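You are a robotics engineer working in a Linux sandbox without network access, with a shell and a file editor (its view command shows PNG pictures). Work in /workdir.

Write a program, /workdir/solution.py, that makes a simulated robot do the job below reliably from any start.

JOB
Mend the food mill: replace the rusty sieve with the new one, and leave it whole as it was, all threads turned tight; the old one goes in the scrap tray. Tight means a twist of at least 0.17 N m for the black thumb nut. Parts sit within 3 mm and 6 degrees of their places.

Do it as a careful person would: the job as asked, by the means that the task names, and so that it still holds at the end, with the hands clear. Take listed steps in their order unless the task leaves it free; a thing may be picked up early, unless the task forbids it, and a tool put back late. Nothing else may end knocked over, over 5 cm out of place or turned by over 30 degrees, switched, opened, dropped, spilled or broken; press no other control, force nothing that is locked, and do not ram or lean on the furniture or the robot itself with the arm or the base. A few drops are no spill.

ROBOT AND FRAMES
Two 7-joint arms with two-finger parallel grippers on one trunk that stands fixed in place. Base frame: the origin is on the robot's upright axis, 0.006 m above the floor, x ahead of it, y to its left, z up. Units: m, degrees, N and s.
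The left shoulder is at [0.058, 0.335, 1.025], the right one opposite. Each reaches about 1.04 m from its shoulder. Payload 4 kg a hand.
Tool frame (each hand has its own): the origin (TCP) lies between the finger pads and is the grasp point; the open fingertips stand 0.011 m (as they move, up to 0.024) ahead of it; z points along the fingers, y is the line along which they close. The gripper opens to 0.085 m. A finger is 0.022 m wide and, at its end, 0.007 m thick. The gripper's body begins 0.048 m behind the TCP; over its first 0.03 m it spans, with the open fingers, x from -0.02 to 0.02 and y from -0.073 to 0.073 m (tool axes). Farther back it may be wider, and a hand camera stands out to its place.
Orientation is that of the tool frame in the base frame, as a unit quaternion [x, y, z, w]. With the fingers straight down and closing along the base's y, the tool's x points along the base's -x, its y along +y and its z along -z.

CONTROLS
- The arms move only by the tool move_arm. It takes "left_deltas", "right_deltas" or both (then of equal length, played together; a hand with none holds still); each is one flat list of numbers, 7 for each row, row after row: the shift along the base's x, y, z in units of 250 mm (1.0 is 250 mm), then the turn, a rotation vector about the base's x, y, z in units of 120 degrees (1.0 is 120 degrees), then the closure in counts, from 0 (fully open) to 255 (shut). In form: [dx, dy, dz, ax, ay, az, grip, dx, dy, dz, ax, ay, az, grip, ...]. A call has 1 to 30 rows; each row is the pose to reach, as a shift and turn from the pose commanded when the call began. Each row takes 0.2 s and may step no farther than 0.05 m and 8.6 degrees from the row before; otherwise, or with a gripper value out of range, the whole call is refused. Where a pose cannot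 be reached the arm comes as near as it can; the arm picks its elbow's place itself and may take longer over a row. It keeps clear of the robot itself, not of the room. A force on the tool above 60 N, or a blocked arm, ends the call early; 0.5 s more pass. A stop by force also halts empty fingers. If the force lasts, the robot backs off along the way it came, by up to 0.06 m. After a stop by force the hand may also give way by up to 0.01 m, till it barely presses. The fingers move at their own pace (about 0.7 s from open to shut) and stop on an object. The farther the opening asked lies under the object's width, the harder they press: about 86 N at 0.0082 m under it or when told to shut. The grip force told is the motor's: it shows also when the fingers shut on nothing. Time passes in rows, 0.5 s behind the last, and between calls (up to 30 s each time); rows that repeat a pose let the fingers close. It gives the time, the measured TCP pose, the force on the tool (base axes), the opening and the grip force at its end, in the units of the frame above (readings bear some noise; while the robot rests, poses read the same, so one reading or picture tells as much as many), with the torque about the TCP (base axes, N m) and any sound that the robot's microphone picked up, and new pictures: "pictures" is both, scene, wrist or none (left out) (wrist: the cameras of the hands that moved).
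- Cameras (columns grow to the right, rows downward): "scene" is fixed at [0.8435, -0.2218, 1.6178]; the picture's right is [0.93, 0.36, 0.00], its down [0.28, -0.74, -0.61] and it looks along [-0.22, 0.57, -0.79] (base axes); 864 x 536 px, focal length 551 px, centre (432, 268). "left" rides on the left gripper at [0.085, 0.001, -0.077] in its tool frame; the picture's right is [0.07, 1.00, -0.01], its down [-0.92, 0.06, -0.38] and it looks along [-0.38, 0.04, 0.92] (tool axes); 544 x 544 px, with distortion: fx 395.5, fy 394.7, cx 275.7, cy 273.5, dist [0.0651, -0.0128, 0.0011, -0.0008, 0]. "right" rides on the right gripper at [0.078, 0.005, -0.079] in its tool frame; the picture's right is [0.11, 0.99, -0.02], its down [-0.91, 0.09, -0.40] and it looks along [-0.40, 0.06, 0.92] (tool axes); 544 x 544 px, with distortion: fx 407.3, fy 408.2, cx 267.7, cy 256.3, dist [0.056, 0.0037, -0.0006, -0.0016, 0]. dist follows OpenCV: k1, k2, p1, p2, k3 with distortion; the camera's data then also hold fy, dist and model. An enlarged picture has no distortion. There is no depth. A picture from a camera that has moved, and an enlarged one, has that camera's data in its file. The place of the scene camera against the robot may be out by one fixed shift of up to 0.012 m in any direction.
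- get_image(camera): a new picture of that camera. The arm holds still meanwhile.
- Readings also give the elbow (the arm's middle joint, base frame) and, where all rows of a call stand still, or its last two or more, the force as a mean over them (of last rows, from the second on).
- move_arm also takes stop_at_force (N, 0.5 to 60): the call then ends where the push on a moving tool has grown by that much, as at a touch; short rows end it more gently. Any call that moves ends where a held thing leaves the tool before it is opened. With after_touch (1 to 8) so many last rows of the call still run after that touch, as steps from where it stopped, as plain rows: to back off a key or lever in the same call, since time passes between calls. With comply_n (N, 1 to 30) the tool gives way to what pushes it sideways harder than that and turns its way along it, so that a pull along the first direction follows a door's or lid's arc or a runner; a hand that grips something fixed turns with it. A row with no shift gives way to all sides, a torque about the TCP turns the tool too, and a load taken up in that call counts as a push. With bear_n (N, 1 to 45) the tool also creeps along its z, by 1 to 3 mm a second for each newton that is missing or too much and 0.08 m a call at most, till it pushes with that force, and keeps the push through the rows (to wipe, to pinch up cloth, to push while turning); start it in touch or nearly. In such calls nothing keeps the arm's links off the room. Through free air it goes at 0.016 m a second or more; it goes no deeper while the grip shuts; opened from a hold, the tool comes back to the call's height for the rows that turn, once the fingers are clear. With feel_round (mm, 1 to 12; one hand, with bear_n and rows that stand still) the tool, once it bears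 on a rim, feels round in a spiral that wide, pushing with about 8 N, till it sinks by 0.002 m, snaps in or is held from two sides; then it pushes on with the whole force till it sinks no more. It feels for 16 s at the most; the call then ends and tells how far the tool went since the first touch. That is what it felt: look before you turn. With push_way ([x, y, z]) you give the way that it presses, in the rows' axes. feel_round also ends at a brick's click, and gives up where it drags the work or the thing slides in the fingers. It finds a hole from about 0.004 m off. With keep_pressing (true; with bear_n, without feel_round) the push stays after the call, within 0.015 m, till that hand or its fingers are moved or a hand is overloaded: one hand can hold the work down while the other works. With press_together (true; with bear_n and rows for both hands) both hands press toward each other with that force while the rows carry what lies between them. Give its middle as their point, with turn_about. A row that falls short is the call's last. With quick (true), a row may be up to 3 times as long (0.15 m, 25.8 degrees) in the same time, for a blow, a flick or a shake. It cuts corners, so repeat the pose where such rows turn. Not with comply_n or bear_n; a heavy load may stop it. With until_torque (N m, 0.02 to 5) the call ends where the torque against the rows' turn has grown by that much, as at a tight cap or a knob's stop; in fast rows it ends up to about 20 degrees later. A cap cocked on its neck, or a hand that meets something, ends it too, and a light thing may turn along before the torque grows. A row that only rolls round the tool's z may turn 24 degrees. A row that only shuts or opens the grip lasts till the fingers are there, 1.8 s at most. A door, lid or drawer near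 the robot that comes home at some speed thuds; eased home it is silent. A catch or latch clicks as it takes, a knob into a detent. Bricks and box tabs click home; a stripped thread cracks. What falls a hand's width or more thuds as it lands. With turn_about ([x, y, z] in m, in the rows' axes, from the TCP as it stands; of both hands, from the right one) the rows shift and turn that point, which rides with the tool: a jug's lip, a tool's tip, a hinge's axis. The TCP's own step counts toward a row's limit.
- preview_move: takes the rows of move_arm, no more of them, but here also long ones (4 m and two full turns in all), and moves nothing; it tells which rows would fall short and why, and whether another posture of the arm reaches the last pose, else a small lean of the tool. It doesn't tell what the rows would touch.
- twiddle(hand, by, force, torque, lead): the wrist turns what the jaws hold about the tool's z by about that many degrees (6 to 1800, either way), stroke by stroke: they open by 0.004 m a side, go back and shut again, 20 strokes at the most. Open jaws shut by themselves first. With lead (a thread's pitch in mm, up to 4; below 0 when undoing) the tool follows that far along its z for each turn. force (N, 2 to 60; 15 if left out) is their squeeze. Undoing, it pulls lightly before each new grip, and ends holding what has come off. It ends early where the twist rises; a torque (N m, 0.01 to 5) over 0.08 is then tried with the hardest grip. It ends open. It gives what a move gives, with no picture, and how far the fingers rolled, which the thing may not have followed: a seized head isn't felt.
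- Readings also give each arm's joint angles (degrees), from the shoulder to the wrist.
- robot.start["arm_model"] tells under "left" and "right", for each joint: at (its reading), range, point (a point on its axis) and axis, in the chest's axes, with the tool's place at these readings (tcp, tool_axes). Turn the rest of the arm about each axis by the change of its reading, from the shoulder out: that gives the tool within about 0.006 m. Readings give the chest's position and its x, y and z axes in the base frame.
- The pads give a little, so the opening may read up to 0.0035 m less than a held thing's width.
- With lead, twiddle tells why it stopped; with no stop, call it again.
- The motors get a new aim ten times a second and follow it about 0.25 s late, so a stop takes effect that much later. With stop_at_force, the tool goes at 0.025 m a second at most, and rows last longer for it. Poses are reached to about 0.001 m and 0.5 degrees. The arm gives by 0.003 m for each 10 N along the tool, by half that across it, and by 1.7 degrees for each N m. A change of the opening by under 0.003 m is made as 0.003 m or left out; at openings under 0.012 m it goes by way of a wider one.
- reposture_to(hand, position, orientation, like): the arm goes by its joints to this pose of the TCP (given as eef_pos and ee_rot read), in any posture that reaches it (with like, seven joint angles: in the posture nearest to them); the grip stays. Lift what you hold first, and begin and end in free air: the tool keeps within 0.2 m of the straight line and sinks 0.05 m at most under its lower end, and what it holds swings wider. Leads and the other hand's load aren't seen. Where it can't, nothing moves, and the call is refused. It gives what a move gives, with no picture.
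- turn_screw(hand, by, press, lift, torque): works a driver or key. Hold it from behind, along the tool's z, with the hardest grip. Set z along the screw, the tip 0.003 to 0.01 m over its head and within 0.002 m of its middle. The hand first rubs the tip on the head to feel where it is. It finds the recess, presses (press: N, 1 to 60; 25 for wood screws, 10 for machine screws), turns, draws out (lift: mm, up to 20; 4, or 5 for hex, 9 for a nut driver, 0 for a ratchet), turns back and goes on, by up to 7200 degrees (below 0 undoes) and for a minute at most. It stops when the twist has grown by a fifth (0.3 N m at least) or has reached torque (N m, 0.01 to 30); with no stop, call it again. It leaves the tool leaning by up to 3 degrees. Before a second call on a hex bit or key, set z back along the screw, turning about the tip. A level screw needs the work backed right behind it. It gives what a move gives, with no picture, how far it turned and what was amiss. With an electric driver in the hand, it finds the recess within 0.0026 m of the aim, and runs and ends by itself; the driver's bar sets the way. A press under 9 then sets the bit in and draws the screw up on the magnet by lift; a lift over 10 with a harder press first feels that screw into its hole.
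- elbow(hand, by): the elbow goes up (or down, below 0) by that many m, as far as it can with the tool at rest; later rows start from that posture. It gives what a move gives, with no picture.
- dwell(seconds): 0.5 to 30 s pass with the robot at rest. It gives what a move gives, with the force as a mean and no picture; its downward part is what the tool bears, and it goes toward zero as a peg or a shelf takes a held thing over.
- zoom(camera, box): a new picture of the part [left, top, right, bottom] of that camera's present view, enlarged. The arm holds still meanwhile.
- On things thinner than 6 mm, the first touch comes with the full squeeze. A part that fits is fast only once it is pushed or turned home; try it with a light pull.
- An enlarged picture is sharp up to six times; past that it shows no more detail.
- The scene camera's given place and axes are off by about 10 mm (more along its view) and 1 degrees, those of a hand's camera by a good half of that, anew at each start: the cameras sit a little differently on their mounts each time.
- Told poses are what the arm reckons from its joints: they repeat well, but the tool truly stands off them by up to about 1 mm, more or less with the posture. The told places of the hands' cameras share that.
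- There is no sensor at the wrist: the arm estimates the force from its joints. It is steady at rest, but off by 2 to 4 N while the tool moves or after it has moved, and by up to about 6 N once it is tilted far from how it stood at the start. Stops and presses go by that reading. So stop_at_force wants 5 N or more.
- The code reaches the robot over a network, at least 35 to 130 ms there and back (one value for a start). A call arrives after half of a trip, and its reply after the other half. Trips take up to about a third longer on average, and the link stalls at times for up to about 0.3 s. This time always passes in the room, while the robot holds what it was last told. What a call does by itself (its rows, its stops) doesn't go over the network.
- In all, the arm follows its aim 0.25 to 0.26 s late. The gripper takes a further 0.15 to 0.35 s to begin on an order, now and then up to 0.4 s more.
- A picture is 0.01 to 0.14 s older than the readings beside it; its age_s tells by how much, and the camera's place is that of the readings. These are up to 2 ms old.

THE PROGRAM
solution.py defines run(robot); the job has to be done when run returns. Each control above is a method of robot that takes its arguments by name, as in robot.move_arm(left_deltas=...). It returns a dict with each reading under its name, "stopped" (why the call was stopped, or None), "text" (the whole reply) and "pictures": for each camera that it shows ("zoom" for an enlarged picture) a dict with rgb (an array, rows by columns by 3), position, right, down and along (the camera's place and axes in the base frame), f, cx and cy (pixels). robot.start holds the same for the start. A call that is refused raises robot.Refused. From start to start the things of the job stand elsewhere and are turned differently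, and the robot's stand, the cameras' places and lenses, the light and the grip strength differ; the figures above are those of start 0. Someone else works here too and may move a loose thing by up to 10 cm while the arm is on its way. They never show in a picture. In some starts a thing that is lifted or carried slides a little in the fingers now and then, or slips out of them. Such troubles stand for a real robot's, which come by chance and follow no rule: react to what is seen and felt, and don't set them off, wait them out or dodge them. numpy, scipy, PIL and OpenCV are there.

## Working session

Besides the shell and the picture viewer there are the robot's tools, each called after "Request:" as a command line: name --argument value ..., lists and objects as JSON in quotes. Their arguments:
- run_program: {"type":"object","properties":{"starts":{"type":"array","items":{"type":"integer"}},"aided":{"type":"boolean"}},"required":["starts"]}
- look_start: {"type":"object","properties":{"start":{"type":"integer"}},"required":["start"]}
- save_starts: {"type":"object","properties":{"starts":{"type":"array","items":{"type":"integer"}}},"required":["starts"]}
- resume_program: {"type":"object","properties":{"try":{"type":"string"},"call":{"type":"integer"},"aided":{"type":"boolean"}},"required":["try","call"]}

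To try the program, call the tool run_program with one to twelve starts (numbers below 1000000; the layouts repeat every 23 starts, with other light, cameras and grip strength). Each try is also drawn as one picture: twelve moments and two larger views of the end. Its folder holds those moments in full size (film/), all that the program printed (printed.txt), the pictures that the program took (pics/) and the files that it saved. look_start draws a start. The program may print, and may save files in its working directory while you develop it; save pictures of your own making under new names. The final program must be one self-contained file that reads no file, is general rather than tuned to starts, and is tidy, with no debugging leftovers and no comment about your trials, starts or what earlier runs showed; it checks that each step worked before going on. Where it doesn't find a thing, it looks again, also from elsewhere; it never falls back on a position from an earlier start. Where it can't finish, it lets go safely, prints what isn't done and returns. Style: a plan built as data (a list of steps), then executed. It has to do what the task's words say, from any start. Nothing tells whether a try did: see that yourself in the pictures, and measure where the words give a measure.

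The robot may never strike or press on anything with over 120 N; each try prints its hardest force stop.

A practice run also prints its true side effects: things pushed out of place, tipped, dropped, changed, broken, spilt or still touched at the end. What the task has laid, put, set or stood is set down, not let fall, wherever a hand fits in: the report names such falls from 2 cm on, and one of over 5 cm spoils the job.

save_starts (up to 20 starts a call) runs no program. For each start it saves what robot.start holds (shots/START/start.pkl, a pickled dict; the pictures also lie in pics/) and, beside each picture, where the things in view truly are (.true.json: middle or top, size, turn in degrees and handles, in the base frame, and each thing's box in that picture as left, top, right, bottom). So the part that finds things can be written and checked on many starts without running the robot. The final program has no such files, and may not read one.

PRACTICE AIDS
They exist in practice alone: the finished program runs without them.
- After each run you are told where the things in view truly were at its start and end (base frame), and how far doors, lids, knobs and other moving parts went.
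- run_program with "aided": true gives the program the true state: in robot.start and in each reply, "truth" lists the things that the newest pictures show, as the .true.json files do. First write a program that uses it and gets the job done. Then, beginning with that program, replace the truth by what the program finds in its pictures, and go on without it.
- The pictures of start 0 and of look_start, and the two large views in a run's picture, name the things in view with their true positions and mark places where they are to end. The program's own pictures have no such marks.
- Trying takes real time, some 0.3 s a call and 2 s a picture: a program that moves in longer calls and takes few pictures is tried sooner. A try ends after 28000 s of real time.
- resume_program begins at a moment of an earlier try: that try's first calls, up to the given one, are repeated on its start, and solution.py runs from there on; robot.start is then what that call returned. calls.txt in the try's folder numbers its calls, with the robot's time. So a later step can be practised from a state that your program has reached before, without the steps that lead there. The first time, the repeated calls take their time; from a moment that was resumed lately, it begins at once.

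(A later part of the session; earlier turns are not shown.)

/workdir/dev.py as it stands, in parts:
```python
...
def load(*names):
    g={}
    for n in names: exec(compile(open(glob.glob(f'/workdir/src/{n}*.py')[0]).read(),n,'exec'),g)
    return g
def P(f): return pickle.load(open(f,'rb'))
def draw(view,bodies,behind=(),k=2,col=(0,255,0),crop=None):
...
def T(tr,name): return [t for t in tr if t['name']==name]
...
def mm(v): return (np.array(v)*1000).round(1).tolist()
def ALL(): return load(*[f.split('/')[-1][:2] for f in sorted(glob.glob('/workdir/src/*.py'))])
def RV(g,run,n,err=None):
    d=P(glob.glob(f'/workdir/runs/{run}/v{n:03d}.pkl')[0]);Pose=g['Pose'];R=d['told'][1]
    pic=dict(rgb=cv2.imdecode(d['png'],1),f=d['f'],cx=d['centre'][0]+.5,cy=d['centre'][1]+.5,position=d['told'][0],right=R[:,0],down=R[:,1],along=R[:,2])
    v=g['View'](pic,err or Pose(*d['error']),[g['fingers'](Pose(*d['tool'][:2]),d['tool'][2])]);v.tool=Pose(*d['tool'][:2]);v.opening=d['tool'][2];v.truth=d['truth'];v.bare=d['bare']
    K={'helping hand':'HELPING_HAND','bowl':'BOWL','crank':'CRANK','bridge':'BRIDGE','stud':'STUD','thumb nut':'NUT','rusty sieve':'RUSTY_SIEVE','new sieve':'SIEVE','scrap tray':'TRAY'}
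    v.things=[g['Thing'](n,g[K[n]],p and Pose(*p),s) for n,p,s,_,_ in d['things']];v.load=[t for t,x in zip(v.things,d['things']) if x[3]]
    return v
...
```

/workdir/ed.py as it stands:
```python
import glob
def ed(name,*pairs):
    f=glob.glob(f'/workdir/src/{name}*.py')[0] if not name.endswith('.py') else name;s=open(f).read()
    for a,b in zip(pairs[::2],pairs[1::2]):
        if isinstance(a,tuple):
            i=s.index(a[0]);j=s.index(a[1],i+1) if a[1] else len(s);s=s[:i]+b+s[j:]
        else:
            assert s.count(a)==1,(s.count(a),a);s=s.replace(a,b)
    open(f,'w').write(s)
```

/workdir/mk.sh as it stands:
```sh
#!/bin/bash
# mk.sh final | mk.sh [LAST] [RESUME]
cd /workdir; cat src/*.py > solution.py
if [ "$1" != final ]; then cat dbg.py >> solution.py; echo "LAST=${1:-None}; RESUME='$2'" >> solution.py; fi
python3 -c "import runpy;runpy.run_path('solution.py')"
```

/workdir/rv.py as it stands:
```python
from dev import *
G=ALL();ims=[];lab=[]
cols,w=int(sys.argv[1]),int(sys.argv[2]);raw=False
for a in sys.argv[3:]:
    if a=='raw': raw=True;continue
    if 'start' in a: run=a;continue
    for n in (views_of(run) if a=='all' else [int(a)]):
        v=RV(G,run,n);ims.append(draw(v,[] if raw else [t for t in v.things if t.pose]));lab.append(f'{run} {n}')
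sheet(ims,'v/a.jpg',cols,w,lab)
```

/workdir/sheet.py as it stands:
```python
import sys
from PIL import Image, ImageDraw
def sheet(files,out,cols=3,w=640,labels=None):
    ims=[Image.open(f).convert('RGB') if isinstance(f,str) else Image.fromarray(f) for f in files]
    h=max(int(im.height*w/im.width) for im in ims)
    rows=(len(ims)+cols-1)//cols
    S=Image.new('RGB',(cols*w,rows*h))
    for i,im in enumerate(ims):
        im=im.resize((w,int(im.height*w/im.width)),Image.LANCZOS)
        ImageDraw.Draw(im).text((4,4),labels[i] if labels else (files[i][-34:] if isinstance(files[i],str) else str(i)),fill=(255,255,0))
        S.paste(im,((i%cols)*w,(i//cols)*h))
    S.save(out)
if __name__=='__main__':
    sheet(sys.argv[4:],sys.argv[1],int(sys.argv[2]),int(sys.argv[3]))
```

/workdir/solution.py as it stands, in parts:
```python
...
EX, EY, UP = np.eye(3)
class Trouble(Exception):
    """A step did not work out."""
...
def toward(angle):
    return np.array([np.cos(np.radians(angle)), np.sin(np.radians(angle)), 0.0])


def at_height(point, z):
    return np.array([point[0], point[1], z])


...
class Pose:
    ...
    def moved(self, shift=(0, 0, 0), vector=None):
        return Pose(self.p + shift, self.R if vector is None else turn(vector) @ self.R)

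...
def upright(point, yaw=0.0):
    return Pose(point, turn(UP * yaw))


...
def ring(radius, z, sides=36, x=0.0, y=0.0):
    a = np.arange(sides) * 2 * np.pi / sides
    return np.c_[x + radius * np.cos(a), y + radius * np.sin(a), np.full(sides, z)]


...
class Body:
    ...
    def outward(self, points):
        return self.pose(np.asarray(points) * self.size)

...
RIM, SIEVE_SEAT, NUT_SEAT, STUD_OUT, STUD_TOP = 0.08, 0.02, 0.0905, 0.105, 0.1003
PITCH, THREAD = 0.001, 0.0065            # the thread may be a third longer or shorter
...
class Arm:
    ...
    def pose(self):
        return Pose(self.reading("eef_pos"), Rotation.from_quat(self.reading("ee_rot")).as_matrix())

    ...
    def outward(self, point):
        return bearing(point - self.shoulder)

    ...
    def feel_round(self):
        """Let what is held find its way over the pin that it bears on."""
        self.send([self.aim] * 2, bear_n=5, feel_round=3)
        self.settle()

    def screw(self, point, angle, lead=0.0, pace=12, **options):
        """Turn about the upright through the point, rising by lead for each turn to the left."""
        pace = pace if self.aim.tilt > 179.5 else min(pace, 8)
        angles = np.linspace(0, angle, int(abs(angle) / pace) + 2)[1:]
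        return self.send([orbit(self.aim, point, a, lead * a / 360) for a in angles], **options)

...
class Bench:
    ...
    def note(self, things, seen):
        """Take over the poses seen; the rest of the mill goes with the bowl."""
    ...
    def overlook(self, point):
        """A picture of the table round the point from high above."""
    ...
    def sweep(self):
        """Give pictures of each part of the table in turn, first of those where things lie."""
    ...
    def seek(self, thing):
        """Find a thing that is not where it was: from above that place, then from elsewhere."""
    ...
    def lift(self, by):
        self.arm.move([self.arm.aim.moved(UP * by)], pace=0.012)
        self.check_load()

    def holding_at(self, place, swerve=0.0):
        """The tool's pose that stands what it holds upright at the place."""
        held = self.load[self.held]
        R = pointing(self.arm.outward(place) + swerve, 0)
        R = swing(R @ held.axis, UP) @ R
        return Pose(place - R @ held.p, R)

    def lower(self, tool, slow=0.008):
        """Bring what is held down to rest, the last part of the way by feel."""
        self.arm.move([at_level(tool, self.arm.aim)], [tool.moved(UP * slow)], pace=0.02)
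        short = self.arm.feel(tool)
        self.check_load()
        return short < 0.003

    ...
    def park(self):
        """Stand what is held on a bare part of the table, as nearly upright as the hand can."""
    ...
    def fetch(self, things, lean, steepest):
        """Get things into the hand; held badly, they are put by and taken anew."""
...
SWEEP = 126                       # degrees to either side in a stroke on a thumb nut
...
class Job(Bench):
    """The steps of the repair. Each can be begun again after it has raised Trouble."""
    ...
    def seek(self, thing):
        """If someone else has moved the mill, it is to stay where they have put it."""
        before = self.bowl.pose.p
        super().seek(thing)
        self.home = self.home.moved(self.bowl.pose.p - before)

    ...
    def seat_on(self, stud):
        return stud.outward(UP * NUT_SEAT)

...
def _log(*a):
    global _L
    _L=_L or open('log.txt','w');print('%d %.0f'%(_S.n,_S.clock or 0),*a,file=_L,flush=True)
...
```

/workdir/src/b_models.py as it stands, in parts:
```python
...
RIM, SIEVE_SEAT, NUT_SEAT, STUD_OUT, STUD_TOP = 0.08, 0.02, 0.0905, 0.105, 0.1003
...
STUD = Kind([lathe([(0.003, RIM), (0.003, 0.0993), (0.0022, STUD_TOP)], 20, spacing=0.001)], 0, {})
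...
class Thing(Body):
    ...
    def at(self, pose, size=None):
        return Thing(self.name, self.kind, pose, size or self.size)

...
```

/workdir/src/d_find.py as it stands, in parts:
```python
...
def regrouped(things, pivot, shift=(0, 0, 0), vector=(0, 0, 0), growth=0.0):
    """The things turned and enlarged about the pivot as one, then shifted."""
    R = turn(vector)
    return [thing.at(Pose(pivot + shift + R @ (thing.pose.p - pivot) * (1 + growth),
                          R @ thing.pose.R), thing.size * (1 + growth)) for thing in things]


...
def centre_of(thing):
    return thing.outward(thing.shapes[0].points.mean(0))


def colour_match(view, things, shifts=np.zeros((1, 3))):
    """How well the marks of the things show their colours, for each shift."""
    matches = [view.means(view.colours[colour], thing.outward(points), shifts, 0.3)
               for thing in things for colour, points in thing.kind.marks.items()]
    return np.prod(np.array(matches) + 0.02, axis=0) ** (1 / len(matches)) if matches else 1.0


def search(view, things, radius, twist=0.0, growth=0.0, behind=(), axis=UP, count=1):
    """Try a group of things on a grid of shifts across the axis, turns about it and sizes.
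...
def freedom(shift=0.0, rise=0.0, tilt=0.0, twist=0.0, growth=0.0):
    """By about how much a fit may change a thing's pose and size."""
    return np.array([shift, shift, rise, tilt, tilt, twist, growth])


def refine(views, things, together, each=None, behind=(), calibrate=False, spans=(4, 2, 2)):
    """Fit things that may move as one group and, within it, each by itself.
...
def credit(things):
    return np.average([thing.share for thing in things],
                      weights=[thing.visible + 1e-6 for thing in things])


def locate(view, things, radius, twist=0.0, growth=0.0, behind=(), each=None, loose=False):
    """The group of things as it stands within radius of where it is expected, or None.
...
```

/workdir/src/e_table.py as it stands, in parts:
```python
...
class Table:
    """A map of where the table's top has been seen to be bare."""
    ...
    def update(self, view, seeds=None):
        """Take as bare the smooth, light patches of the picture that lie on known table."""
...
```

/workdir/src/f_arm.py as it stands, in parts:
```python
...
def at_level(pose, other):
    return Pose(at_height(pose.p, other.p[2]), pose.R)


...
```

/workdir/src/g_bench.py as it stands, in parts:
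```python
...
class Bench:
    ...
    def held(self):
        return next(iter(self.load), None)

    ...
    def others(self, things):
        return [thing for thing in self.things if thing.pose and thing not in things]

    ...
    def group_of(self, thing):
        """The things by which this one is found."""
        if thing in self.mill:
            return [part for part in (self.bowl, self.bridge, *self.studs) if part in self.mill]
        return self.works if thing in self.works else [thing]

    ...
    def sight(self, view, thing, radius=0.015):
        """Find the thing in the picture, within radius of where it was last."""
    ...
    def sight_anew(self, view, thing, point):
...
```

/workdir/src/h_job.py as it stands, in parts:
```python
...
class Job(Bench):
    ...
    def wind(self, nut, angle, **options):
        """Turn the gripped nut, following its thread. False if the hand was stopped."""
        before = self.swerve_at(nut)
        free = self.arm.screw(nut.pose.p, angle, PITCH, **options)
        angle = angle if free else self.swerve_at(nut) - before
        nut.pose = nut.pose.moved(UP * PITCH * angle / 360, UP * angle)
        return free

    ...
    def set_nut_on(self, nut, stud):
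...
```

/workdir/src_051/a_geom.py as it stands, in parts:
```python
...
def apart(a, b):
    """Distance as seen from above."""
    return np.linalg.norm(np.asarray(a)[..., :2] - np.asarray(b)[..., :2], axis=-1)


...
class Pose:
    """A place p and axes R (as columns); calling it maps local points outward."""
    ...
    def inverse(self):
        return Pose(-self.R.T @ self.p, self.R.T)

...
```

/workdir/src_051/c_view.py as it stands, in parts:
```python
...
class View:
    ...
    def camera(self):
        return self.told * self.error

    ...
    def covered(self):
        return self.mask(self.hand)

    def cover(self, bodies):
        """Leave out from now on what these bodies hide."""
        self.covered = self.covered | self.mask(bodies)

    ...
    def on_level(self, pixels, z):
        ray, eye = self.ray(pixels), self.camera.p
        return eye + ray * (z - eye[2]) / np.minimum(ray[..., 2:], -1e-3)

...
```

Request:
resume_program --try "052_start162" --call 204 --aided true

```text
start 162: the program ran to its end; ended at 1207 s after 180 calls; force stops 0; side effects: none; picture: runs/053_start162/film.png
truly, at the start (base frame, m): food mill bowl middle [0.547, 0.594, 0.761], turned -48.0 degrees; new sieve middle [0.675, 0.381, 0.725], turned -42.0 degrees; mill paddle middle [0.584, 0.553, 0.775], turned -48.0 degrees; blue mill bridge middle [0.583, 0.553, 0.795], turned -48.0 degrees; black thumb nut middle [0.508, 0.486, 0.811], turned -171.0 degrees; black thumb nut middle [0.659, 0.62, 0.81], turned -76.0 degrees; mill crank middle [0.603, 0.532, 0.821], turned -48.0 degrees; rusty sieve middle [0.583, 0.553, 0.744], turned -48.0 degrees; scrap top [0.834, 0.309, 0.717], turned -55.0 degrees
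truly, at the end (base frame, m): food mill bowl middle [0.666, 0.458, 0.761], turned 3.0 degrees; new sieve middle [0.722, 0.461, 0.744], turned -58.0 degrees; mill paddle middle [0.723, 0.461, 0.775], turned -140.0 degrees; blue mill bridge middle [0.722, 0.461, 0.795], turned 3.0 degrees; black thumb nut middle [0.726, 0.36, 0.814], turned -80.0 degrees; black thumb nut middle [0.483, 0.764, 0.723], turned -153.0 degrees; mill crank middle [0.701, 0.443, 0.821], turned -140.0 degrees; rusty sieve middle [0.84, 0.306, 0.729], turned 16.0 degrees; scrap top [0.842, 0.304, 0.717], turned -54.0 degrees; leaflet middle [0.942, 0.624, 0.844], turned -40.0 degrees; scrap tray middle [0.842, 0.304, 0.724], turned -54.0 degrees
: [-0.0067, -0.002, -0.0038]', 'stopped in row 2 (left hand): it sank and bears again, or is held from two sides; the commanded pose is now the measured one']
(2, 0) held (-2.9 0.3 26.2) 17.8 at (0.7 -0.5 6.6) [ 4. -0.  3.] then (4.6 -1.0 4.4) [9. 0. 3.] tilt 162.6 ['the left tool went since the first touch: [-0.003, 0.0031, -0.0005]']
(0, 1) held (-3.6 0.4 25.8) 23.0 at (2.0 3.7 9.3) [ 3. -1.  2.] then (4.8 11.5 8.2) [ 1. -2.  6.] tilt 156.9 ['the left tool went since the first touch: [-0.0076, -0.0046, -0.0012]']
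(0, 2) held (-3.8 0.1 25.9) 24.6 at (1.2 2.7 9.2) [ 3. -2.  2.] then (5.7 -3.2 4.3) [ 4. -1.  2.] tilt 155.4 ['the left tool went since the first touch: [-0.0002, 0.0071, -0.0047]', 'stopped in row 2 (right hand): the held thing left the tool; the commanded pose is now the measured one']
(0, -2) held (-3.7 0.6 25.4) 28.2 at (-0.6 -2.7 9.4) [ 1. -0.  8.] then (1.3 -1.5 4.6) [ 4. -1.  2.] tilt 152.3 ['the left tool went since the first touch: [-0.0029, 0.0001, -0.0049]', 'stopped in row 2 (left hand): it sank and bears again, or is held from two sides; the commanded pose is now the measured one']
Trouble: a place is out of reach
(0, 0) held (0.1 0.1 27.5) -0.1 at (0.2 0.1 5.4) [ 4. -2.  1.] then (4.0 2.4 4.5) [ 4. -2.  3.] tilt 179.5 ['the left tool went since the first touch: [-0.0051, 0.0015, -0.0002]', 'stopped in row 2 (right hand): the held thing left the tool; the commanded pose is now the measured one']
Trouble: stopped in row 3 (right hand): the held thing left the tool; the commanded pose is now the measured one
(0, 0) held (-0.2 0.5 27.6) 3.6 at (-0.2 0.4 5.8) [ 4. -2.  2.] then (-2.0 0.1 3.8) [4. 0. 3.] tilt 176.1 ['the left tool went since the first touch: [0.0011, -0.0011, -0.0005]', 'stopped in row 2 (right hand): the held thing left the tool; the commanded pose is now the measured one']
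(1, 0) held (-1.0 0.2 27.2) 8.9 at (1.1 0.0 5.0) [ 0. -1. -0.] then (5.0 -0.8 4.3) [-0. -4.  6.] tilt 171.2 ['the left tool went since the first touch: [-0.0031, 0.0029, -0.0004]']
(-1, 0) held (-2.2 0.6 27.1) 17.4 at (-0.8 0.1 4.1) [ 4. -1.  4.] then (-0.4 -2.5 3.6) [ 4. -2.  6.] tilt 162.3 ['the left tool went since the first touch: [0.0013, 0.0022, -0.0006]']
Trouble: stopped in row 12 (left hand): the held thing left the tool; the commanded pose is now the measured one
Trouble: there is no room for the hand at the thumb nut
Trouble: there is no room for the hand at the thumb nut
Trouble: there is no room for the hand at the thumb nut
Not done: x
```

```bash
cd /workdir && head -5 runs/053_start162/printed.txt | cut -c1-260; grep -n -E "TROUBLE|seen bowl|NOT" runs/053_start162/log.txt | cut -c1-130 | tail -28
```

```text
(0, 0) held (-1.4 -0.4 26.8) -0.3 at (0.2 0.1 5.7) [ 2. -0.  2.] then (1.7 -1.9 3.8) [-3. -4.  8.] tilt 179.4 ['the left tool went since the first touch: [-0.0003, 0.0026, -0.0002]']
(1, 0) held (-1.1 0.1 26.6) 2.7 at (1.8 -2.4 8.6) [ 1. -3.  2.] then (-1.0 1.6 3.8) [ 8. -1.  5.] tilt 177.5 ['the left tool went since the first touch: [-0.0006, -0.0048, -0.0048]']
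(-1, 0) held (-1.9 0.3 25.7) 8.9 at (2.5 -0.5 4.9) [ 3. -3.  6.] then (3.1 -3.0 5.0) [ 3. -2.  2.] tilt 170.5 ['the left tool went since the first touch: [0.0013, 0.0024, -0.0001]', 'stopped in row 2 (left hand): it sank and bears again, or is held from two si
(-2, 0) held (-2.7 0.6 26.7) 15.1 at (-2.0 -0.6 7.8) [ 1. -0.  5.] then (1.7 4.7 4.1) [3. 1. 2.] tilt 165.2 ['the left tool went since the first touch: [-0.0067, -0.002, -0.0038]', 'stopped in row 2 (left hand): it sank and bears again, or is held from two sid
(2, 0) held (-2.9 0.3 26.2) 17.8 at (0.7 -0.5 6.6) [ 4. -0.  3.] then (4.6 -1.0 4.4) [9. 0. 3.] tilt 162.6 ['the left tool went since the first touch: [-0.003, 0.0031, -0.0005]']
229:312 765 TROUBLE stopped in row 12 (left hand): the held thing left the tool; the commanded pose is now the measured one
236:317 771   NOT SIGHTED thumb nut
237:317 771   NOT SIGHTED thumb nut
240:319 792   NOT SIGHTED thumb nut
245:322 821 TROUBLE there is no room for the hand at the thumb nut
252:327 829   NOT SIGHTED thumb nut
253:327 829   NOT SIGHTED thumb nut
256:329 855   NOT SIGHTED thumb nut
259:331 870   NOT SIGHTED thumb nut
262:333 886   NOT SIGHTED thumb nut
265:335 902   NOT SIGHTED thumb nut
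268:337 919   NOT SIGHTED thumb nut
275:342 954   NOT SIGHTED thumb nut
279:345 962   NOT SIGHTED thumb nut
280:345 962   NOT SIGHTED thumb nut
283:347 988   NOT SIGHTED thumb nut
286:349 1003   NOT SIGHTED thumb nut
289:351 1019   NOT SIGHTED thumb nut
292:353 1034   NOT SIGHTED thumb nut
295:355 1050   NOT SIGHTED thumb nut
298:357 1067   NOT SIGHTED thumb nut
301:359 1083   NOT SIGHTED thumb nut
309:364 1116   NOT SIGHTED thumb nut
313:367 1125   NOT SIGHTED thumb nut
314:367 1125   NOT SIGHTED thumb nut
317:369 1150   NOT SIGHTED thumb nut
322:372 1179 TROUBLE there is no room for the hand at the thumb nut
331:378 1194 TROUBLE there is no room for the hand at the thumb nut
```

```bash
cd /workdir && sed -n 212,229p runs/053_start162/log.txt | cut -c1-170
```

```text
305 735   seen bowl (628.5 516.2 713.7) yaw 30.3 tilt 0.0 size 0.957 share 0.89
305 735   seen bridge (628.7 516.6 713.7) yaw 30.4 tilt 0.0 size 0.957 share 0.74 err(-0.3 0.6 0.1) true yaw 30.0 tilt 0
305 735   seen stud (679.2 429.4 713.7) yaw 30.3 tilt 0.0 size 0.957 share 0.69
305 735   stud ('(-0.0 0.0 0.0)', 0.72)
306 739     move 4 l p(685.1 424.5 838.0) e(0.4 -0.5 -4.7) r0.8 F[4, 0, 2] Tz0.09 w24.8 g19 j[0, 69, 16, 30, -3, 96, -128]
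307 740     !! move_arm stopped in row 4 (left hand): the force on the tool changed by as much as was asked; the commanded pose now lies on the row's line, as far along a
307 740     feel 4 l p(684.6 425.1 831.0) e(0.0 0.0 0.0) r0.0 F[4, -1, 4] Tz0.23 w24.8 g19 j[0, 69, 16, 31, -3, 94, -128]
308 757     !! move_arm the left tool went since the first touch: [0.0013, 0.0022, -0.0006]
308 757     feel_round 2 l p(685.9 427.1 830.5) e(1.3 2.0 -0.5) r2.2 F[4, -2, 6] Tz-0.11 w24.8 g19 j[0, 69, 17, 31, -4, 94, -130]
309 758     move 3 l p(684.1 428.1 847.5) e(-1.8 1.0 -3.0) r1.1 F[1, -1, -2] Tz-0.16 w24.8 g19 j[0, 68, 18, 30, -4, 96, -131]
310 760     move 2 l p(691.4 417.5 852.2) e(-1.0 0.4 -2.7) r1.2 F[2, 0, -3] Tz-0.09 w24.8 g19 j[1, 70, 17, 25, -4, 99, -128]
311 760   view
311 760   seen thumb nut (687.1 420.5 826.3) yaw 94.7 tilt 6.9 size 0.957 share 0.66 err(0.3 -0.6 -0.2) true yaw -31.0 tilt 7
311 760   held thumb nut (-1.5 0.2 23.2) [ 0.415 -0.033 -0.909]
311 760   NOT SIGHTED stud
312 765     !! move_arm stopped in row 12 (left hand): the held thing left the tool; the commanded pose is now the measured one
312 765     move 18 l p(628.2 464.1 973.5) e(0.0 0.0 0.0) r0.0 F[4, -2, -1] Tz0.22 w18.4 g0 j[-7, 38, 4, 66, 6, 73, -61]
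312 765 TROUBLE stopped in row 12 (left hand): the held thing left the tool; the commanded pose is now the measured one
```

```bash
cd /workdir && cat > e1.py <<'EOF'
from ed import ed
ed('f_',('    def feel_round(self):','    def screw(self,'),'')
ed('g_','def lower(self, tool, slow=0.008):','def lower(self, tool, slow=0.008, slack=0.003):','        return short < 0.003\n','        return short < slack\n')
ed('h_',
('''        seat = self.seat_on(seen[0] if seen else stud)''','''    def tighten'''),
'''        self.slip_over(self.seat_on(seen[0] if seen else stud))
        axis = self.arm.aim(self.load.pop(nut).p)
        nut.pose = upright(at_height(axis, nut.pose.p[2]), nut.pose.yaw)
        self.mill.append(nut)

    def slip_over(self, seat):
        """Lower the nut to the thread; while it comes to rest high, try a little to each side."""
        tool = self.holding_at(seat + UP * (THREAD - 0.0007), SWEEP)
        for offset in (0, *ring(0.0015, 0, 4)):
            if self.lower(tool.moved(offset), 0.01, slack=0.002):
                return
            self.lift(0.007)
        if not self.lower(tool, 0.01):
            raise Trouble("the thumb nut does not go over its stud")

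''',
'''        arm = self.arm
        self.fetch([nut], 0, 10)
        over = UP * 0.028 - 0.012 * toward(arm.outward(stud.pose.p) + SWEEP)
''','''        self.fetch([nut], 0, 10)
        over = UP * 0.028 - 0.012 * toward(self.arm.outward(stud.pose.p) + SWEEP)
''')
EOF
python3 e1.py; cat > exp4.py <<'EOF'
_so=Job.slip_over;_offs=[(0.0016,0.0016,0),(-0.0022,0,0)]
Job.slip_over=lambda s,seat:_so(s,seat+(_offs.pop(0) if _offs else 0))
LAST=15
EOF
./mk.sh None 052_start162/state13.pkl; cat exp4.py >> solution.py
```

```text
(no output)
```

Request:
resume_program --try "052_start162" --call 204 --aided true

```text
start 162: the program ran to its end; ended at 751 s after 138 calls; force stops 0; side effects: fm bowl is still touched; picture: runs/054_start162/film.png
truly, at the start (base frame, m): food mill bowl middle [0.547, 0.594, 0.761], turned -48.0 degrees; new sieve middle [0.675, 0.381, 0.725], turned -42.0 degrees; mill paddle middle [0.584, 0.553, 0.775], turned -48.0 degrees; blue mill bridge middle [0.583, 0.553, 0.795], turned -48.0 degrees; black thumb nut middle [0.508, 0.486, 0.811], turned -171.0 degrees; black thumb nut middle [0.659, 0.62, 0.81], turned -76.0 degrees; mill crank middle [0.603, 0.532, 0.821], turned -48.0 degrees; rusty sieve middle [0.583, 0.553, 0.744], turned -48.0 degrees; scrap top [0.834, 0.309, 0.717], turned -55.0 degrees
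truly, at the end (base frame, m): food mill bowl middle [0.542, 0.517, 0.761], turned 43.0 degrees; new sieve middle [0.583, 0.555, 0.744], turned -23.0 degrees; mill paddle middle [0.583, 0.554, 0.775], turned 43.0 degrees; blue mill bridge middle [0.582, 0.555, 0.795], turned 43.0 degrees; black thumb nut middle [0.651, 0.481, 0.809], turned -132.0 degrees; black thumb nut middle [0.514, 0.628, 0.809], turned -130.0 degrees; mill crank middle [0.604, 0.574, 0.822], turned 43.0 degrees; rusty sieve middle [0.835, 0.31, 0.729], turned 15.0 degrees; scrap top [0.834, 0.309, 0.717], turned -55.0 degrees; scrap tray middle [0.834, 0.309, 0.724], turned -55.0 degrees; leaflet middle [0.942, 0.624, 0.844], turned -40.0 degrees
Trouble: the thumb nut does not stand on its stud
The mill is mended.
```

```bash
cd /workdir && grep -E " feel |twist|nut height|  stud|STEP|TROUBLE|screw 22.* g[1-9]" runs/054_start162/log.txt | cut -c1-105
```

```text
204 442 STEP 13 screw the second thumb nut tight real 0 mem 107
209 450     feel 9 l p(344.2 674.5 739.8) e(0.3 0.6 -0.3) r0.2 F[0, 0, 3] Tz0.24 w34.0 g0 j[-55, 45, -6, 
212 457   stud ('(-0.2 0.2 0.0)', 0.64)
214 461     feel 4 l p(652.0 482.9 835.7) e(-0.2 -0.5 3.1) r0.4 F[1, 0, 6] Tz0.21 w24.4 g18 j[-8, 52, 16,
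217 465     feel 4 l p(654.4 484.0 835.6) e(0.7 0.6 3.0) r0.4 F[0, 0, 8] Tz0.23 w24.4 g18 j[-8, 53, 16, 6
220 469     feel 4 l p(652.6 484.9 835.6) e(0.0 0.0 0.0) r0.0 F[1, 0, 4] Tz0.13 w24.4 g18 j[-8, 52, 16, 6
223 472     feel 4 l p(651.0 483.1 834.9) e(0.3 -0.3 2.3) r0.4 F[2, -2, 5] Tz0.29 w24.4 g18 j[-8, 52, 16,
226 475     feel 4 l p(651.9 482.2 834.4) e(-0.3 0.3 1.8) r0.2 F[2, -1, 5] Tz0.20 w24.4 g18 j[-7, 52, 16,
227 480     screw 22 l p(651.8 480.6 831.0) e(-0.7 0.3 -0.9) r0.3 F[2, -1, -3] Tz0.09 w24.4 g19 j[-32, 59
232 494     screw 22 l p(651.9 481.6 834.2) e(-1.0 0.4 0.6) r0.4 F[-3, -2, 1] Tz0.29 w24.4 g18 j[-32, 59,
236 508     screw 22 l p(652.2 481.9 833.1) e(-0.7 0.7 0.2) r0.3 F[-1, 0, 0] Tz0.06 w24.4 g19 j[-33, 59, 
240 520     screw 22 l p(652.2 481.6 832.9) e(-0.7 0.4 0.7) r0.4 F[2, 0, 1] Tz0.12 w24.8 g24 j[-32, 59, -
244 532     screw 22 l p(652.1 482.2 831.5) e(-0.8 1.0 -0.0) r0.4 F[-1, -1, 2] Tz0.14 w24.8 g19 j[-33, 59
248 547     screw 22 l p(652.3 481.8 831.0) e(-0.6 0.6 0.2) r0.4 F[3, 0, 1] Tz-0.05 w24.8 g31 j[-33, 59, 
249 549   twist -0.09 z 3.4
252 560     screw 22 l p(652.1 481.1 830.5) e(-0.8 -0.1 0.4) r0.1 F[-2, -1, 1] Tz0.14 w24.4 g31 j[-33, 59
253 561   twist -0.04 z 2.7
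256 571     screw 22 l p(652.6 482.2 829.8) e(0.0 0.0 0.0) r0.0 F[3, 0, -1] Tz-0.22 w24.4 g31 j[-22, 54, 
258 573   twist 0.27 z 2.3
262 580   twist 0.21 z 2.3
266 586   twist 0.40 z 2.3
269 591   stud None
269 591 TROUBLE the thumb nut does not stand on its stud
271 595 STEP 13 screw the second thumb nut tight real 456 mem 228
274 600   nut height 0.07 (652.5 480.4 800.4) off stud (-0.3 -0.1 0.1) [([0.652, 0.481, 0.809], -133.0), 
276 605     feel 9 l p(651.7 479.7 827.1) e(-0.8 -0.7 -0.3) r0.2 F[2, -1, 1] Tz0.32 w35.6 g0 j[-7, 52, 16
279 608     screw 22 l p(652.1 480.3 827.7) e(0.0 0.0 0.0) r0.0 F[4, 2, 1] Tz-0.25 w24.4 g31 j[-7, 52, 16
281 610   twist 0.26 z 0.0
285 615   twist 0.24 z 0.0
289 620   twist 0.26 z -0.0
293 625   twist 0.34 z -0.0
296 630   nut height 0.15 (652.3 479.9 800.5) off stud (0.1 -0.3 0.2) [([0.652, 0.48, 0.809], -133.0), ([
296 630 STEP 14 screw the first thumb nut tight real 545 mem 231
300 640     feel 9 l p(483.3 764.0 740.9) e(-0.5 -0.4 -0.4) r0.2 F[1, -2, 3] Tz0.28 w35.6 g0 j[-48, 59, -
303 646   stud ('(-0.1 0.2 0.0)', 0.67)
305 650     feel 4 l p(513.4 628.3 835.4) e(0.7 0.0 2.5) r0.6 F[2, -2, 6] Tz0.24 w24.8 g24 j[-20, 44, 23,
308 654     feel 4 l p(513.5 628.3 832.5) e(-0.7 0.0 -0.4) r0.2 F[3, 0, 1] Tz0.26 w24.8 g24 j[-20, 45, 23
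309 659     screw 22 l p(513.9 628.2 831.9) e(0.1 -0.3 -0.3) r0.3 F[3, -1, 0] Tz-0.02 w24.8 g24 j[-55, 51
313 672     screw 22 l p(514.1 628.4 831.6) e(0.3 -0.1 0.1) r0.3 F[2, -1, 1] Tz-0.05 w24.8 g18 j[-55, 51,
317 685     screw 22 l p(513.8 628.0 831.1) e(0.0 -0.5 0.3) r0.3 F[1, -2, -1] Tz0.14 w24.8 g24 j[-55, 52,
321 698     screw 22 l p(513.8 628.6 830.1) e(0.0 0.1 -0.0) r0.3 F[1, 2, 1] Tz0.09 w24.4 g18 j[-55, 51, -
325 710     screw 22 l p(513.7 628.3 829.7) e(-0.1 -0.2 0.3) r0.1 F[3, -2, 0] Tz0.01 w24.4 g18 j[-56, 52,
329 723     screw 22 l p(513.9 628.5 828.7) e(0.1 0.0 -0.0) r0.4 F[1, -1, 0] Tz0.07 w24.8 g31 j[-55, 52, 
330 724   twist -0.03 z 1.2
333 735     screw 22 l p(513.9 628.3 828.2) e(0.1 -0.2 0.2) r0.4 F[4, 0, -1] Tz0.09 w24.8 g31 j[-55, 52, 
334 736   twist -0.01 z 0.5
337 746     screw 22 l p(513.3 627.8 827.9) e(0.0 0.0 0.0) r0.0 F[3, 0, 1] Tz-0.06 w24.8 g30 j[-39, 45, -
339 749   twist 0.32 z 0.1
342 751   nut height -1.22 (513.4 627.9 799.2) off stud (-0.1 0.3 -1.2) [([0.651, 0.481, 0.809], -132.0),
```

```bash
cd /workdir && cat > t35.py <<'EOF'
from dev import *
import re
G=ALL();globals().update(G);rows=[]
for run in sorted(glob.glob('runs/04[89]*')+glob.glob('runs/05[24]*')):
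    L=open(run+'/log.txt').read()
    for n in re.findall(r'^(\d+) \d+ +(?:nut height|TROUBLE the thumb nut does not stand)',L,re.M):
        v=RV(G,run[5:],int(n));nut=min([t for t in v.things if 'nut' in t.name],key=lambda t:apart(t.pose.p,v.tool.p))
        z=v.things[0].outward(UP*NUT_SEAT)[2];r=[]
        for dz,loose in((0,False),(0.003,False),(-0.002,False),(0,True),(0.003,True)):
            s=locate(v,[nut.at(Pose(at_height(nut.pose.p,z+dz),nut.pose.R))],0.008,18,loose=loose);r+=[s[0].share if s else 0]
            if loose: r+=[(s[0].pose.p[2]-z)*1000 if s else 0,s[0].pose.tilt if s else 0]
        rows.append(r)
        if min(r[0],r[3],r[6])<0.55: print(run[5:],n,np.round(r,2))
rows=np.array(rows);print(len(rows));print(np.percentile(rows,[0,5,50,95,100],axis=0).round(2))
EOF
timeout 570 python3 t35.py
```

```text
052_start164 318 [ 0.55  0.    0.56  0.57 -0.6   0.33  0.57 -0.54  0.33]
112
[[ 0.55  0.    0.    0.57 -0.9   0.01  0.57 -0.83  0.02]
 [ 0.63  0.    0.48  0.64 -0.73  0.06  0.65 -0.67  0.07]
 [ 0.72  0.55  0.66  0.72 -0.11  0.22  0.72 -0.04  0.21]
 [ 0.79  0.74  0.76  0.8   1.48  0.51  0.8   1.52  0.68]
 [ 0.82  0.8   0.8   0.83  1.89  0.82  0.83  1.92  1.1 ]]
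```

```bash
cd /workdir && cat > t35.py <<'EOF'
from dev import *
import re
G=ALL();globals().update(G);rows=[];ims=[];lab=[]
for run in sorted(glob.glob('runs/04[89]*')+glob.glob('runs/05[24]*')):
    L=open(run+'/log.txt').read();L=L[L.find('STEP 13'):]
    for n in re.findall(r'^(\d+) \d+ +(?:nut height|TROUBLE the thumb nut does not stand)',L,re.M):
        v=RV(G,run[5:],int(n));nut=min([t for t in v.things if 'nut' in t.name],key=lambda t:apart(t.pose.p,v.tool.p))
        seat=min([np.array(list(map(float,s.split())))/1000 for s in re.findall(rf'^{n} \d+ +seen stud \((.*?)\)',L,re.M)] or [None],key=lambda p:0 if p is None else apart(p,v.tool.p))
        m=re.search(rf'^{n} \d+ +seen bowl \((.*?)\) yaw (\S+)',L,re.M);b=v.things[0].at(upright(np.array(list(map(float,m[1].split())))/1000,float(m[2])))
        seat=min([b.outward((0,s*STUD_OUT,NUT_SEAT)) for s in(1,-1)],key=lambda p:apart(p,v.tool.p));r=[]
        for loose in(False,True):
            s=locate(v,[nut],0.008,18,loose=loose)
            if not s: r+=[9];continue
            ray=centre_of(s[0])-v.camera.p;al=(seat-s[0].pose.p)[:2]@ray[:2]/(ray[:2]@ray[:2]);r+=[((s[0].pose.p+al*ray)[2]-seat[2])*1000]
        rows.append(r+[(s[0].pose.p[2]-seat[2])*1000,s[0].share])
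        if len(ims)<6: ims.append(draw(v,s,k=4,crop=40));lab.append(str(np.round(rows[-1],1)))
rows=np.array(rows);print(rows[np.argsort(rows[:,1])].round(1).T[:3].tolist());sheet(ims,'v/a.jpg',3,480,lab)
EOF
timeout 570 python3 t35.py
```

```text
[[-1.8, -1.5, -1.6, -1.6, -1.5, -1.5, -1.5, -1.0, -1.4, -1.5, -1.5, 9.0, -1.3, -1.3, -1.2, -1.2, -1.3, -1.3, -1.3, -1.3, -1.2, -1.2, -1.2, -1.2, -0.3, -0.3, -0.2, -0.3, -0.3, -0.2, -0.1, -0.2, 0.1, -0.1, -0.1, -0.2, -0.0, 0.0, 0.1, -0.1, 0.1, 0.1, -0.0, 0.1, 0.3, 0.2, 0.2, 9.0, 0.2, 0.1, 0.2, 0.1, 0.2, 0.2, 0.2, 0.6], [-1.8, -1.6, -1.6, -1.6, -1.5, -1.5, -1.5, -1.5, -1.5, -1.4, -1.4, -1.4, -1.4, -1.4, -1.3, -1.3, -1.3, -1.3, -1.3, -1.3, -1.3, -1.2, -1.2, -1.2, -0.5, -0.4, -0.4, -0.3, -0.3, -0.3, -0.2, -0.2, -0.1, -0.1, -0.1, -0.1, -0.0, -0.0, -0.0, 0.0, 0.0, 0.0, 0.1, 0.1, 0.1, 0.1, 0.1, 0.1, 0.1, 0.2, 0.2, 0.2, 0.2, 0.2, 0.2, 0.6], [-0.5, -0.9, -0.4, -0.7, -0.9, -0.1, -0.3, -0.6, -0.1, -0.1, -0.2, -0.6, -0.4, -0.6, -0.4, -0.3, -0.2, -0.6, -0.3, -0.3, 0.2, -0.3, -0.1, -0.0, 0.0, 0.2, -0.7, -0.3, -0.5, -0.3, -0.6, -0.3, -0.4, -0.3, 0.3, -0.2, 0.1, -0.4, -0.4, 0.3, -0.8, -0.5, -0.2, -0.0, -0.7, -0.6, -0.5, -0.4, -0.2, -0.2, 0.0, -0.1, -0.4, 0.1, -0.3, -0.4]]
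```

```bash
cd /workdir && cat > e1.py <<'EOF'
from ed import ed
ed('h_','seen = locate(view, [nut], 0.008, 18)','seen = locate(view, [nut], 0.008, 18, loose=True)',
('''        axis = self.arm.aim(self.load.pop(nut).p)''','''    def slip_over'''),
'''        held = self.load.pop(nut)
        nut.pose = upright(self.arm.aim(held.p), nut.pose.yaw)
        self.mill.append(nut)
        self.wind(nut, -2 * SWEEP)
        nut.pose = at_level(nut.pose, self.arm.pose * held)

''',
'''            self.set_nut_on(nut, stud)
            self.wind(nut, -2 * SWEEP)
''','''            self.start_nut(nut, stud)
''',
'''    def set_nut_on(self, nut, stud):
''','''    def start_nut(self, nut, stud):
        """Fetch the nut, set it on its stud and give it the first stroke."""
''')
EOF
python3 e1.py; cat > t36.py <<'EOF'
from dev import *
import time
G=ALL();globals().update(G)
def JOB(run,n,state):
    d=P(f'runs/{run}/state{state}.pkl')
    class R: start=d['start']
    j=Job(R);j.arm=[a for a in j.arms if a.side==d['side']][0];v=RV(G,run,n);raw=P(f'runs/{run}/v{n:03d}.pkl')['things']
    for t,x in zip(j.things,raw): t.pose=x[1] and Pose(*x[1]);t.size=x[2]
    j.mill=[t for t,x in zip(j.things,raw) if x[4]];j.load={t:v.tool.inverse()*t.pose for t,x in zip(j.things,raw) if x[3]}
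    j.table=Table(np.zeros(3));j.table.cells,j.table.bare,j.table.height=d['table'];v.cover(j.load)
    return j,v
if __name__=='__main__':
  for n in (212,214,216,218,220,222,224,227,230,232):
    j,v=JOB('052_start171',n,10);t=time.time()
    if n==212: r=j.sight(v,j.bowl,0.16)
    else: r=j.sight_anew(v,j.bowl,v.on_level(v.centre-(0,v.f*np.tan(np.radians(20))),j.table.height))
    print(n,r,mm(j.bowl.pose.p),round(j.bowl.pose.yaw,1),round(j.bowl.share,2),mm(j.studs[0].pose.p),round(time.time()-t,1))
EOF
python3 t36.py
```

```text
212 False [535.6, 564.8, 713.1] 27.1 0.0 [488.9, 656.1, 713.1] 2.5
214 False [535.6, 564.8, 713.1] 27.1 0.0 [488.9, 656.1, 713.1] 4.0
216 False [535.6, 564.8, 713.1] 27.1 0.0 [488.9, 656.1, 713.1] 4.4
218 False [535.6, 564.8, 713.1] 27.1 0.0 [488.9, 656.1, 713.1] 4.9
220 True [534.2, 564.3, 713.1] 46.0 0.73 [460.5, 635.6, 713.1] 4.1
222 False [535.6, 564.8, 713.1] 27.1 0.0 [488.9, 656.1, 713.1] 4.4
224 False [535.6, 564.8, 713.1] 27.1 0.0 [488.9, 656.1, 713.1] 4.6
227 False [535.6, 564.8, 713.1] 27.1 0.0 [488.9, 656.1, 713.1] 4.3
230 False [535.6, 564.8, 713.1] 27.1 0.0 [488.9, 656.1, 713.1] 3.7
232 False [535.6, 564.8, 713.1] 27.1 0.0 [488.9, 656.1, 713.1] 4.4
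```

```bash
cd /workdir && cat > t37.py <<'EOF'
from t36 import *
j,v=JOB('052_start171',212,10);g=j.group_of(j.bowl);ims=[];lab=[]
tr=regrouped(g,j.bowl.pose.p,vector=UP*19.4)
for gr in [tr]+search(v,g,0.16,180,count=3):
    r=refine([v],gr,freedom(0.003,0,0,3),None,j.others(j.mill))
    print(mm(gr[0].pose.p),gr[0].pose.yaw,colour_match(v,gr),credit(r),[t.visible for t in r]);ims.append(draw(v,r,k=1));lab.append('')
ims.append((v.covered[...,None]*np.uint8(120)+v.rgb//2).astype(np.uint8));lab.append('')
sheet(ims,'v/a.jpg',5,320,lab)
EOF
python3 t37.py
```

```text
[535.6, 564.8, 713.1] 46.50353078570418 [0.39799499] 0.5568181817810056 [np.float64(181.0), np.float64(83.0), np.float64(88.0)]
[593.2, 482.9, 713.1] -137.11001443818785 [0.4827698] 0.10932475856567009 [np.float64(223.0), np.float64(0.0), np.float64(88.0)]
[509.1, 455.1, 713.1] -26.762409932662848 [0.44241761] 0.14285714322022616 [np.float64(217.0), np.float64(87.0), np.float64(88.0)]
[530.8, 652.0, 713.1] 177.12768998377152 [0.46303349] 0.07999999975690464 [np.float64(213.0), np.float64(87.0), np.float64(0.0)]
```

View /workdir/v/a.jpg

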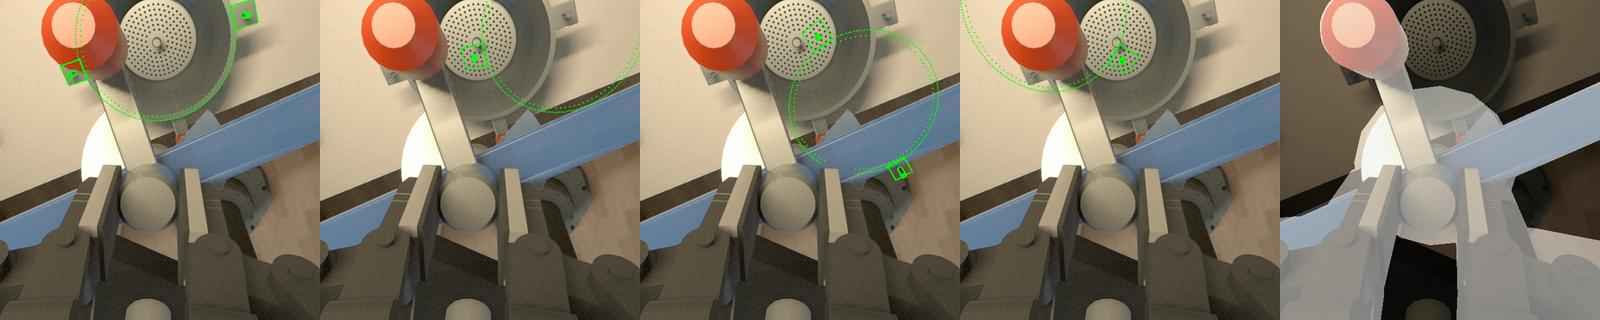

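```bash
cd /workdir && cat > e1.py <<'EOF'
from ed import ed
ed('g_',('''        elif len(group) > 1:''','''        else:
            for fallen'''),
'''        elif group is self.works:
            loose = thing.astray
            play = [freedom(), freedom(0.0003, 0.001 * loose, 3 * loose, 5)]
            yield locate(view, group, radius, 8, 0, behind, play, loose)
        elif thing in self.mill:
            group = [part for part in group if not (wide and part.kind is STUD)]
            turn_shows = self.bridge in (*group, *self.load)
            play = [freedom(0.0003, twist=0.3) * (part is self.bridge) for part in group]
            yield locate(view, group, radius, 180 if wide else 8 * turn_shows, 0, behind, play)
''')
EOF
python3 e1.py; python3 t36.py; sed -i 's/g=j.group_of(j.bowl);/g=[j.bowl];/' t37.py; python3 t37.py;  python3 rv.py 5 320 052_start171 212 214 216 218 220 222 224 227 230 232
```

```text
212 False [535.6, 564.8, 713.1] 27.1 0.0 [488.9, 656.1, 713.1] 1.8
214 False [535.6, 564.8, 713.1] 27.1 0.0 [488.9, 656.1, 713.1] 3.0
216 False [535.6, 564.8, 713.1] 27.1 0.0 [488.9, 656.1, 713.1] 2.9
218 False [535.6, 564.8, 713.1] 27.1 0.0 [488.9, 656.1, 713.1] 2.8
220 True [534.3, 564.3, 713.1] -133.9 0.71 [608.1, 493.2, 713.1] 2.6
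222 False [535.6, 564.8, 713.1] 27.1 0.0 [488.9, 656.1, 713.1] 3.0
224 False [535.6, 564.8, 713.1] 27.1 0.0 [488.9, 656.1, 713.1] 3.3
227 False [535.6, 564.8, 713.1] 27.1 0.0 [488.9, 656.1, 713.1] 3.2
230 False [535.6, 564.8, 713.1] 27.1 0.0 [488.9, 656.1, 713.1] 2.8
232 False [535.6, 564.8, 713.1] 27.1 0.0 [488.9, 656.1, 713.1] 3.1
[535.6, 564.8, 713.1] 46.50353078570418 [0.39799499] 0.6349206349206349 [np.float64(189.0)]
[591.3, 486.3, 713.1] -136.88650417314176 [0.4827698] 0.11210762331838565 [np.float64(223.0)]
[546.6, 638.4, 713.1] 170.20705873254389 [0.44241761] 0.1330049261083744 [np.float64(203.0)]
[498.6, 452.9, 713.1] -28.195119112355005 [0.44241761] 0.12605042016806722 [np.float64(238.0)]
```

View /workdir/v/a.jpg

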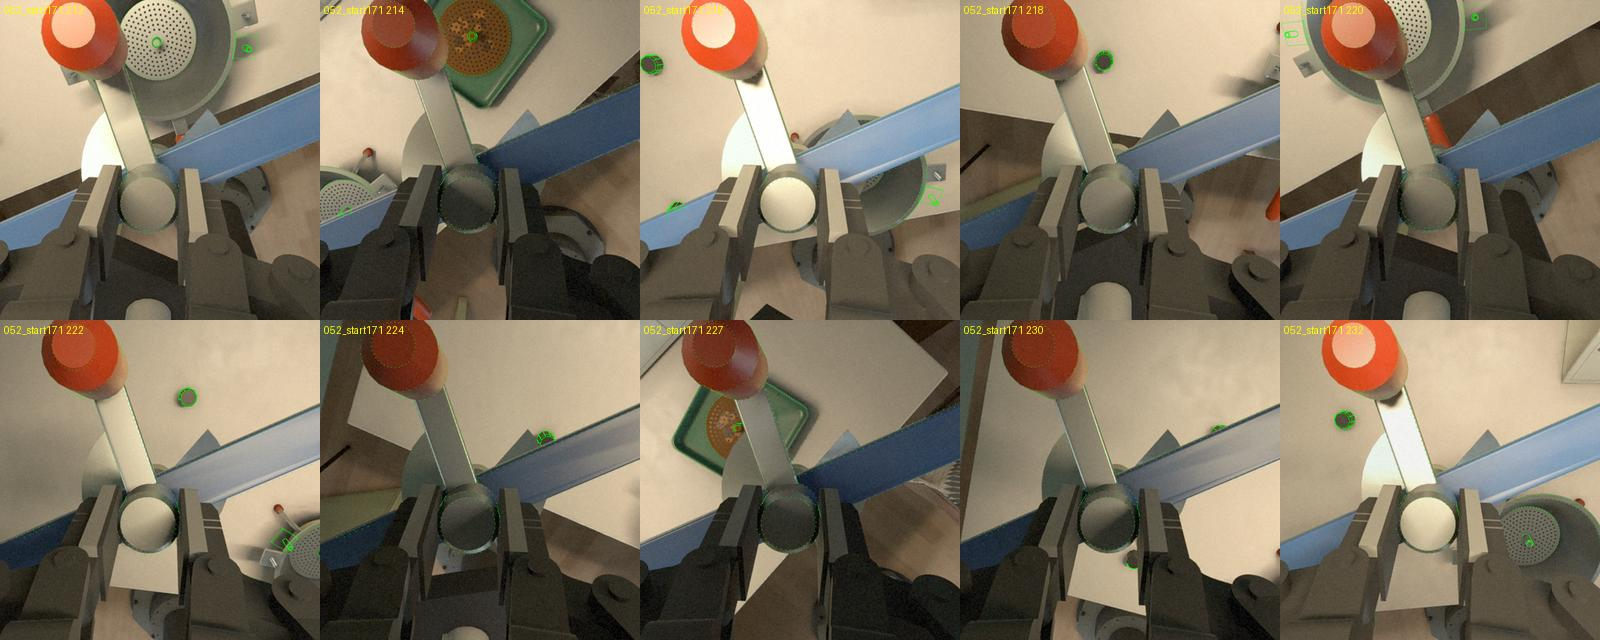

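```bash
cd /workdir && cat > e1.py <<'EOF'
from ed import ed
ed('b_',''', "any": ring(0.09, RIM, 12)})''','''})''')
ed('h_','scores.max() > 0.71:','scores.max() > 0.6:')
ed('g_',('''        if thing.pose:
            view = self.overlook(''','''        for view, point in self.sweep():'''),
'''        view = self.overlook(self.group_of(thing)[0].pose.p)
        if self.sight(view, thing, 0.16) or self.sight(view, thing, 0.3):
            return
        if self.load:
            self.park()
            self.seek(thing)
            thing.astray = False
            raise Trouble(f"the hand had to be emptied to look for the {thing.name}")
''')
EOF
python3 e1.py; cat > exp4.py <<'EOF'
_hold=Job.hold;_todo={'rusty sieve':('tray',(0.05,-0.07,0)),'new sieve':('bowl',(-0.05,0.06,0)),'crank':('bowl',(0.06,-0.05,0))}
def _h2(s,things):
    _hold(s,things)
    if things[0].name in _todo:
        n,d=_todo.pop(things[0].name);t=getattr(s,n);s.note([t],[t.at(t.pose.moved(d))]);_log('FAKE',n)
Job.hold=_h2;LAST=12
EOF
./mk.sh None 052_start171/state8.pkl; cat exp4.py >> solution.py
```

```text
(no output)
```

Request:
resume_program --try "052_start171" --call 170 --aided true

```text
start 171: the program ran to its end; ended at 693 s after 163 calls; force stops 0; side effects: fm bowl hangs over the edge; picture: runs/055_start171/film.png
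truly, at the start (base frame, m): food mill bowl middle [0.499, 0.603, 0.762], turned -45.0 degrees; new sieve middle [0.724, 0.539, 0.725], turned -146.0 degrees; mill paddle middle [0.538, 0.563, 0.776], turned -45.0 degrees; blue mill bridge middle [0.538, 0.563, 0.797], turned -45.0 degrees; black thumb nut middle [0.465, 0.49, 0.812], turned -97.0 degrees; black thumb nut middle [0.612, 0.635, 0.813], turned -162.0 degrees; mill crank middle [0.559, 0.542, 0.824], turned -45.0 degrees; rusty sieve middle [0.538, 0.563, 0.745], turned -45.0 degrees; scrap top [0.814, 0.401, 0.717], turned -29.0 degrees
truly, at the end (base frame, m): food mill bowl middle [0.497, 0.524, 0.762], turned 46.0 degrees; new sieve middle [0.535, 0.565, 0.745], turned -139.0 degrees; mill paddle middle [0.536, 0.566, 0.776], turned 46.0 degrees; blue mill bridge middle [0.535, 0.566, 0.797], turned 46.0 degrees; black thumb nut middle [0.468, 0.883, 0.723], turned 108.0 degrees; black thumb nut middle [0.278, 0.733, 0.723], turned 118.0 degrees; mill crank middle [0.556, 0.587, 0.824], turned 46.0 degrees; rusty sieve middle [0.814, 0.401, 0.729], turned 22.0 degrees; scrap top [0.814, 0.401, 0.717], turned -29.0 degrees; scrap tray middle [0.814, 0.401, 0.724], turned -29.0 degrees; leaflet middle [0.931, 0.625, 0.841], turned -45.0 degrees
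Trouble: the hand had to be emptied to look for the scrap tray
Trouble: the hand had to be emptied to look for the bowl
Trouble: stopped in row 9 (left hand): the held thing left the tool; the commanded pose is now the measured one
Trouble: the new sieve does not go down to its seat
Trouble: the hand had to be emptied to look for the bowl
Trouble: the hand had to be emptied to look for the bowl
Trouble: stopped in row 8 (left hand): the held thing left the tool; the commanded pose is now the measured one
The mill is mended.
```

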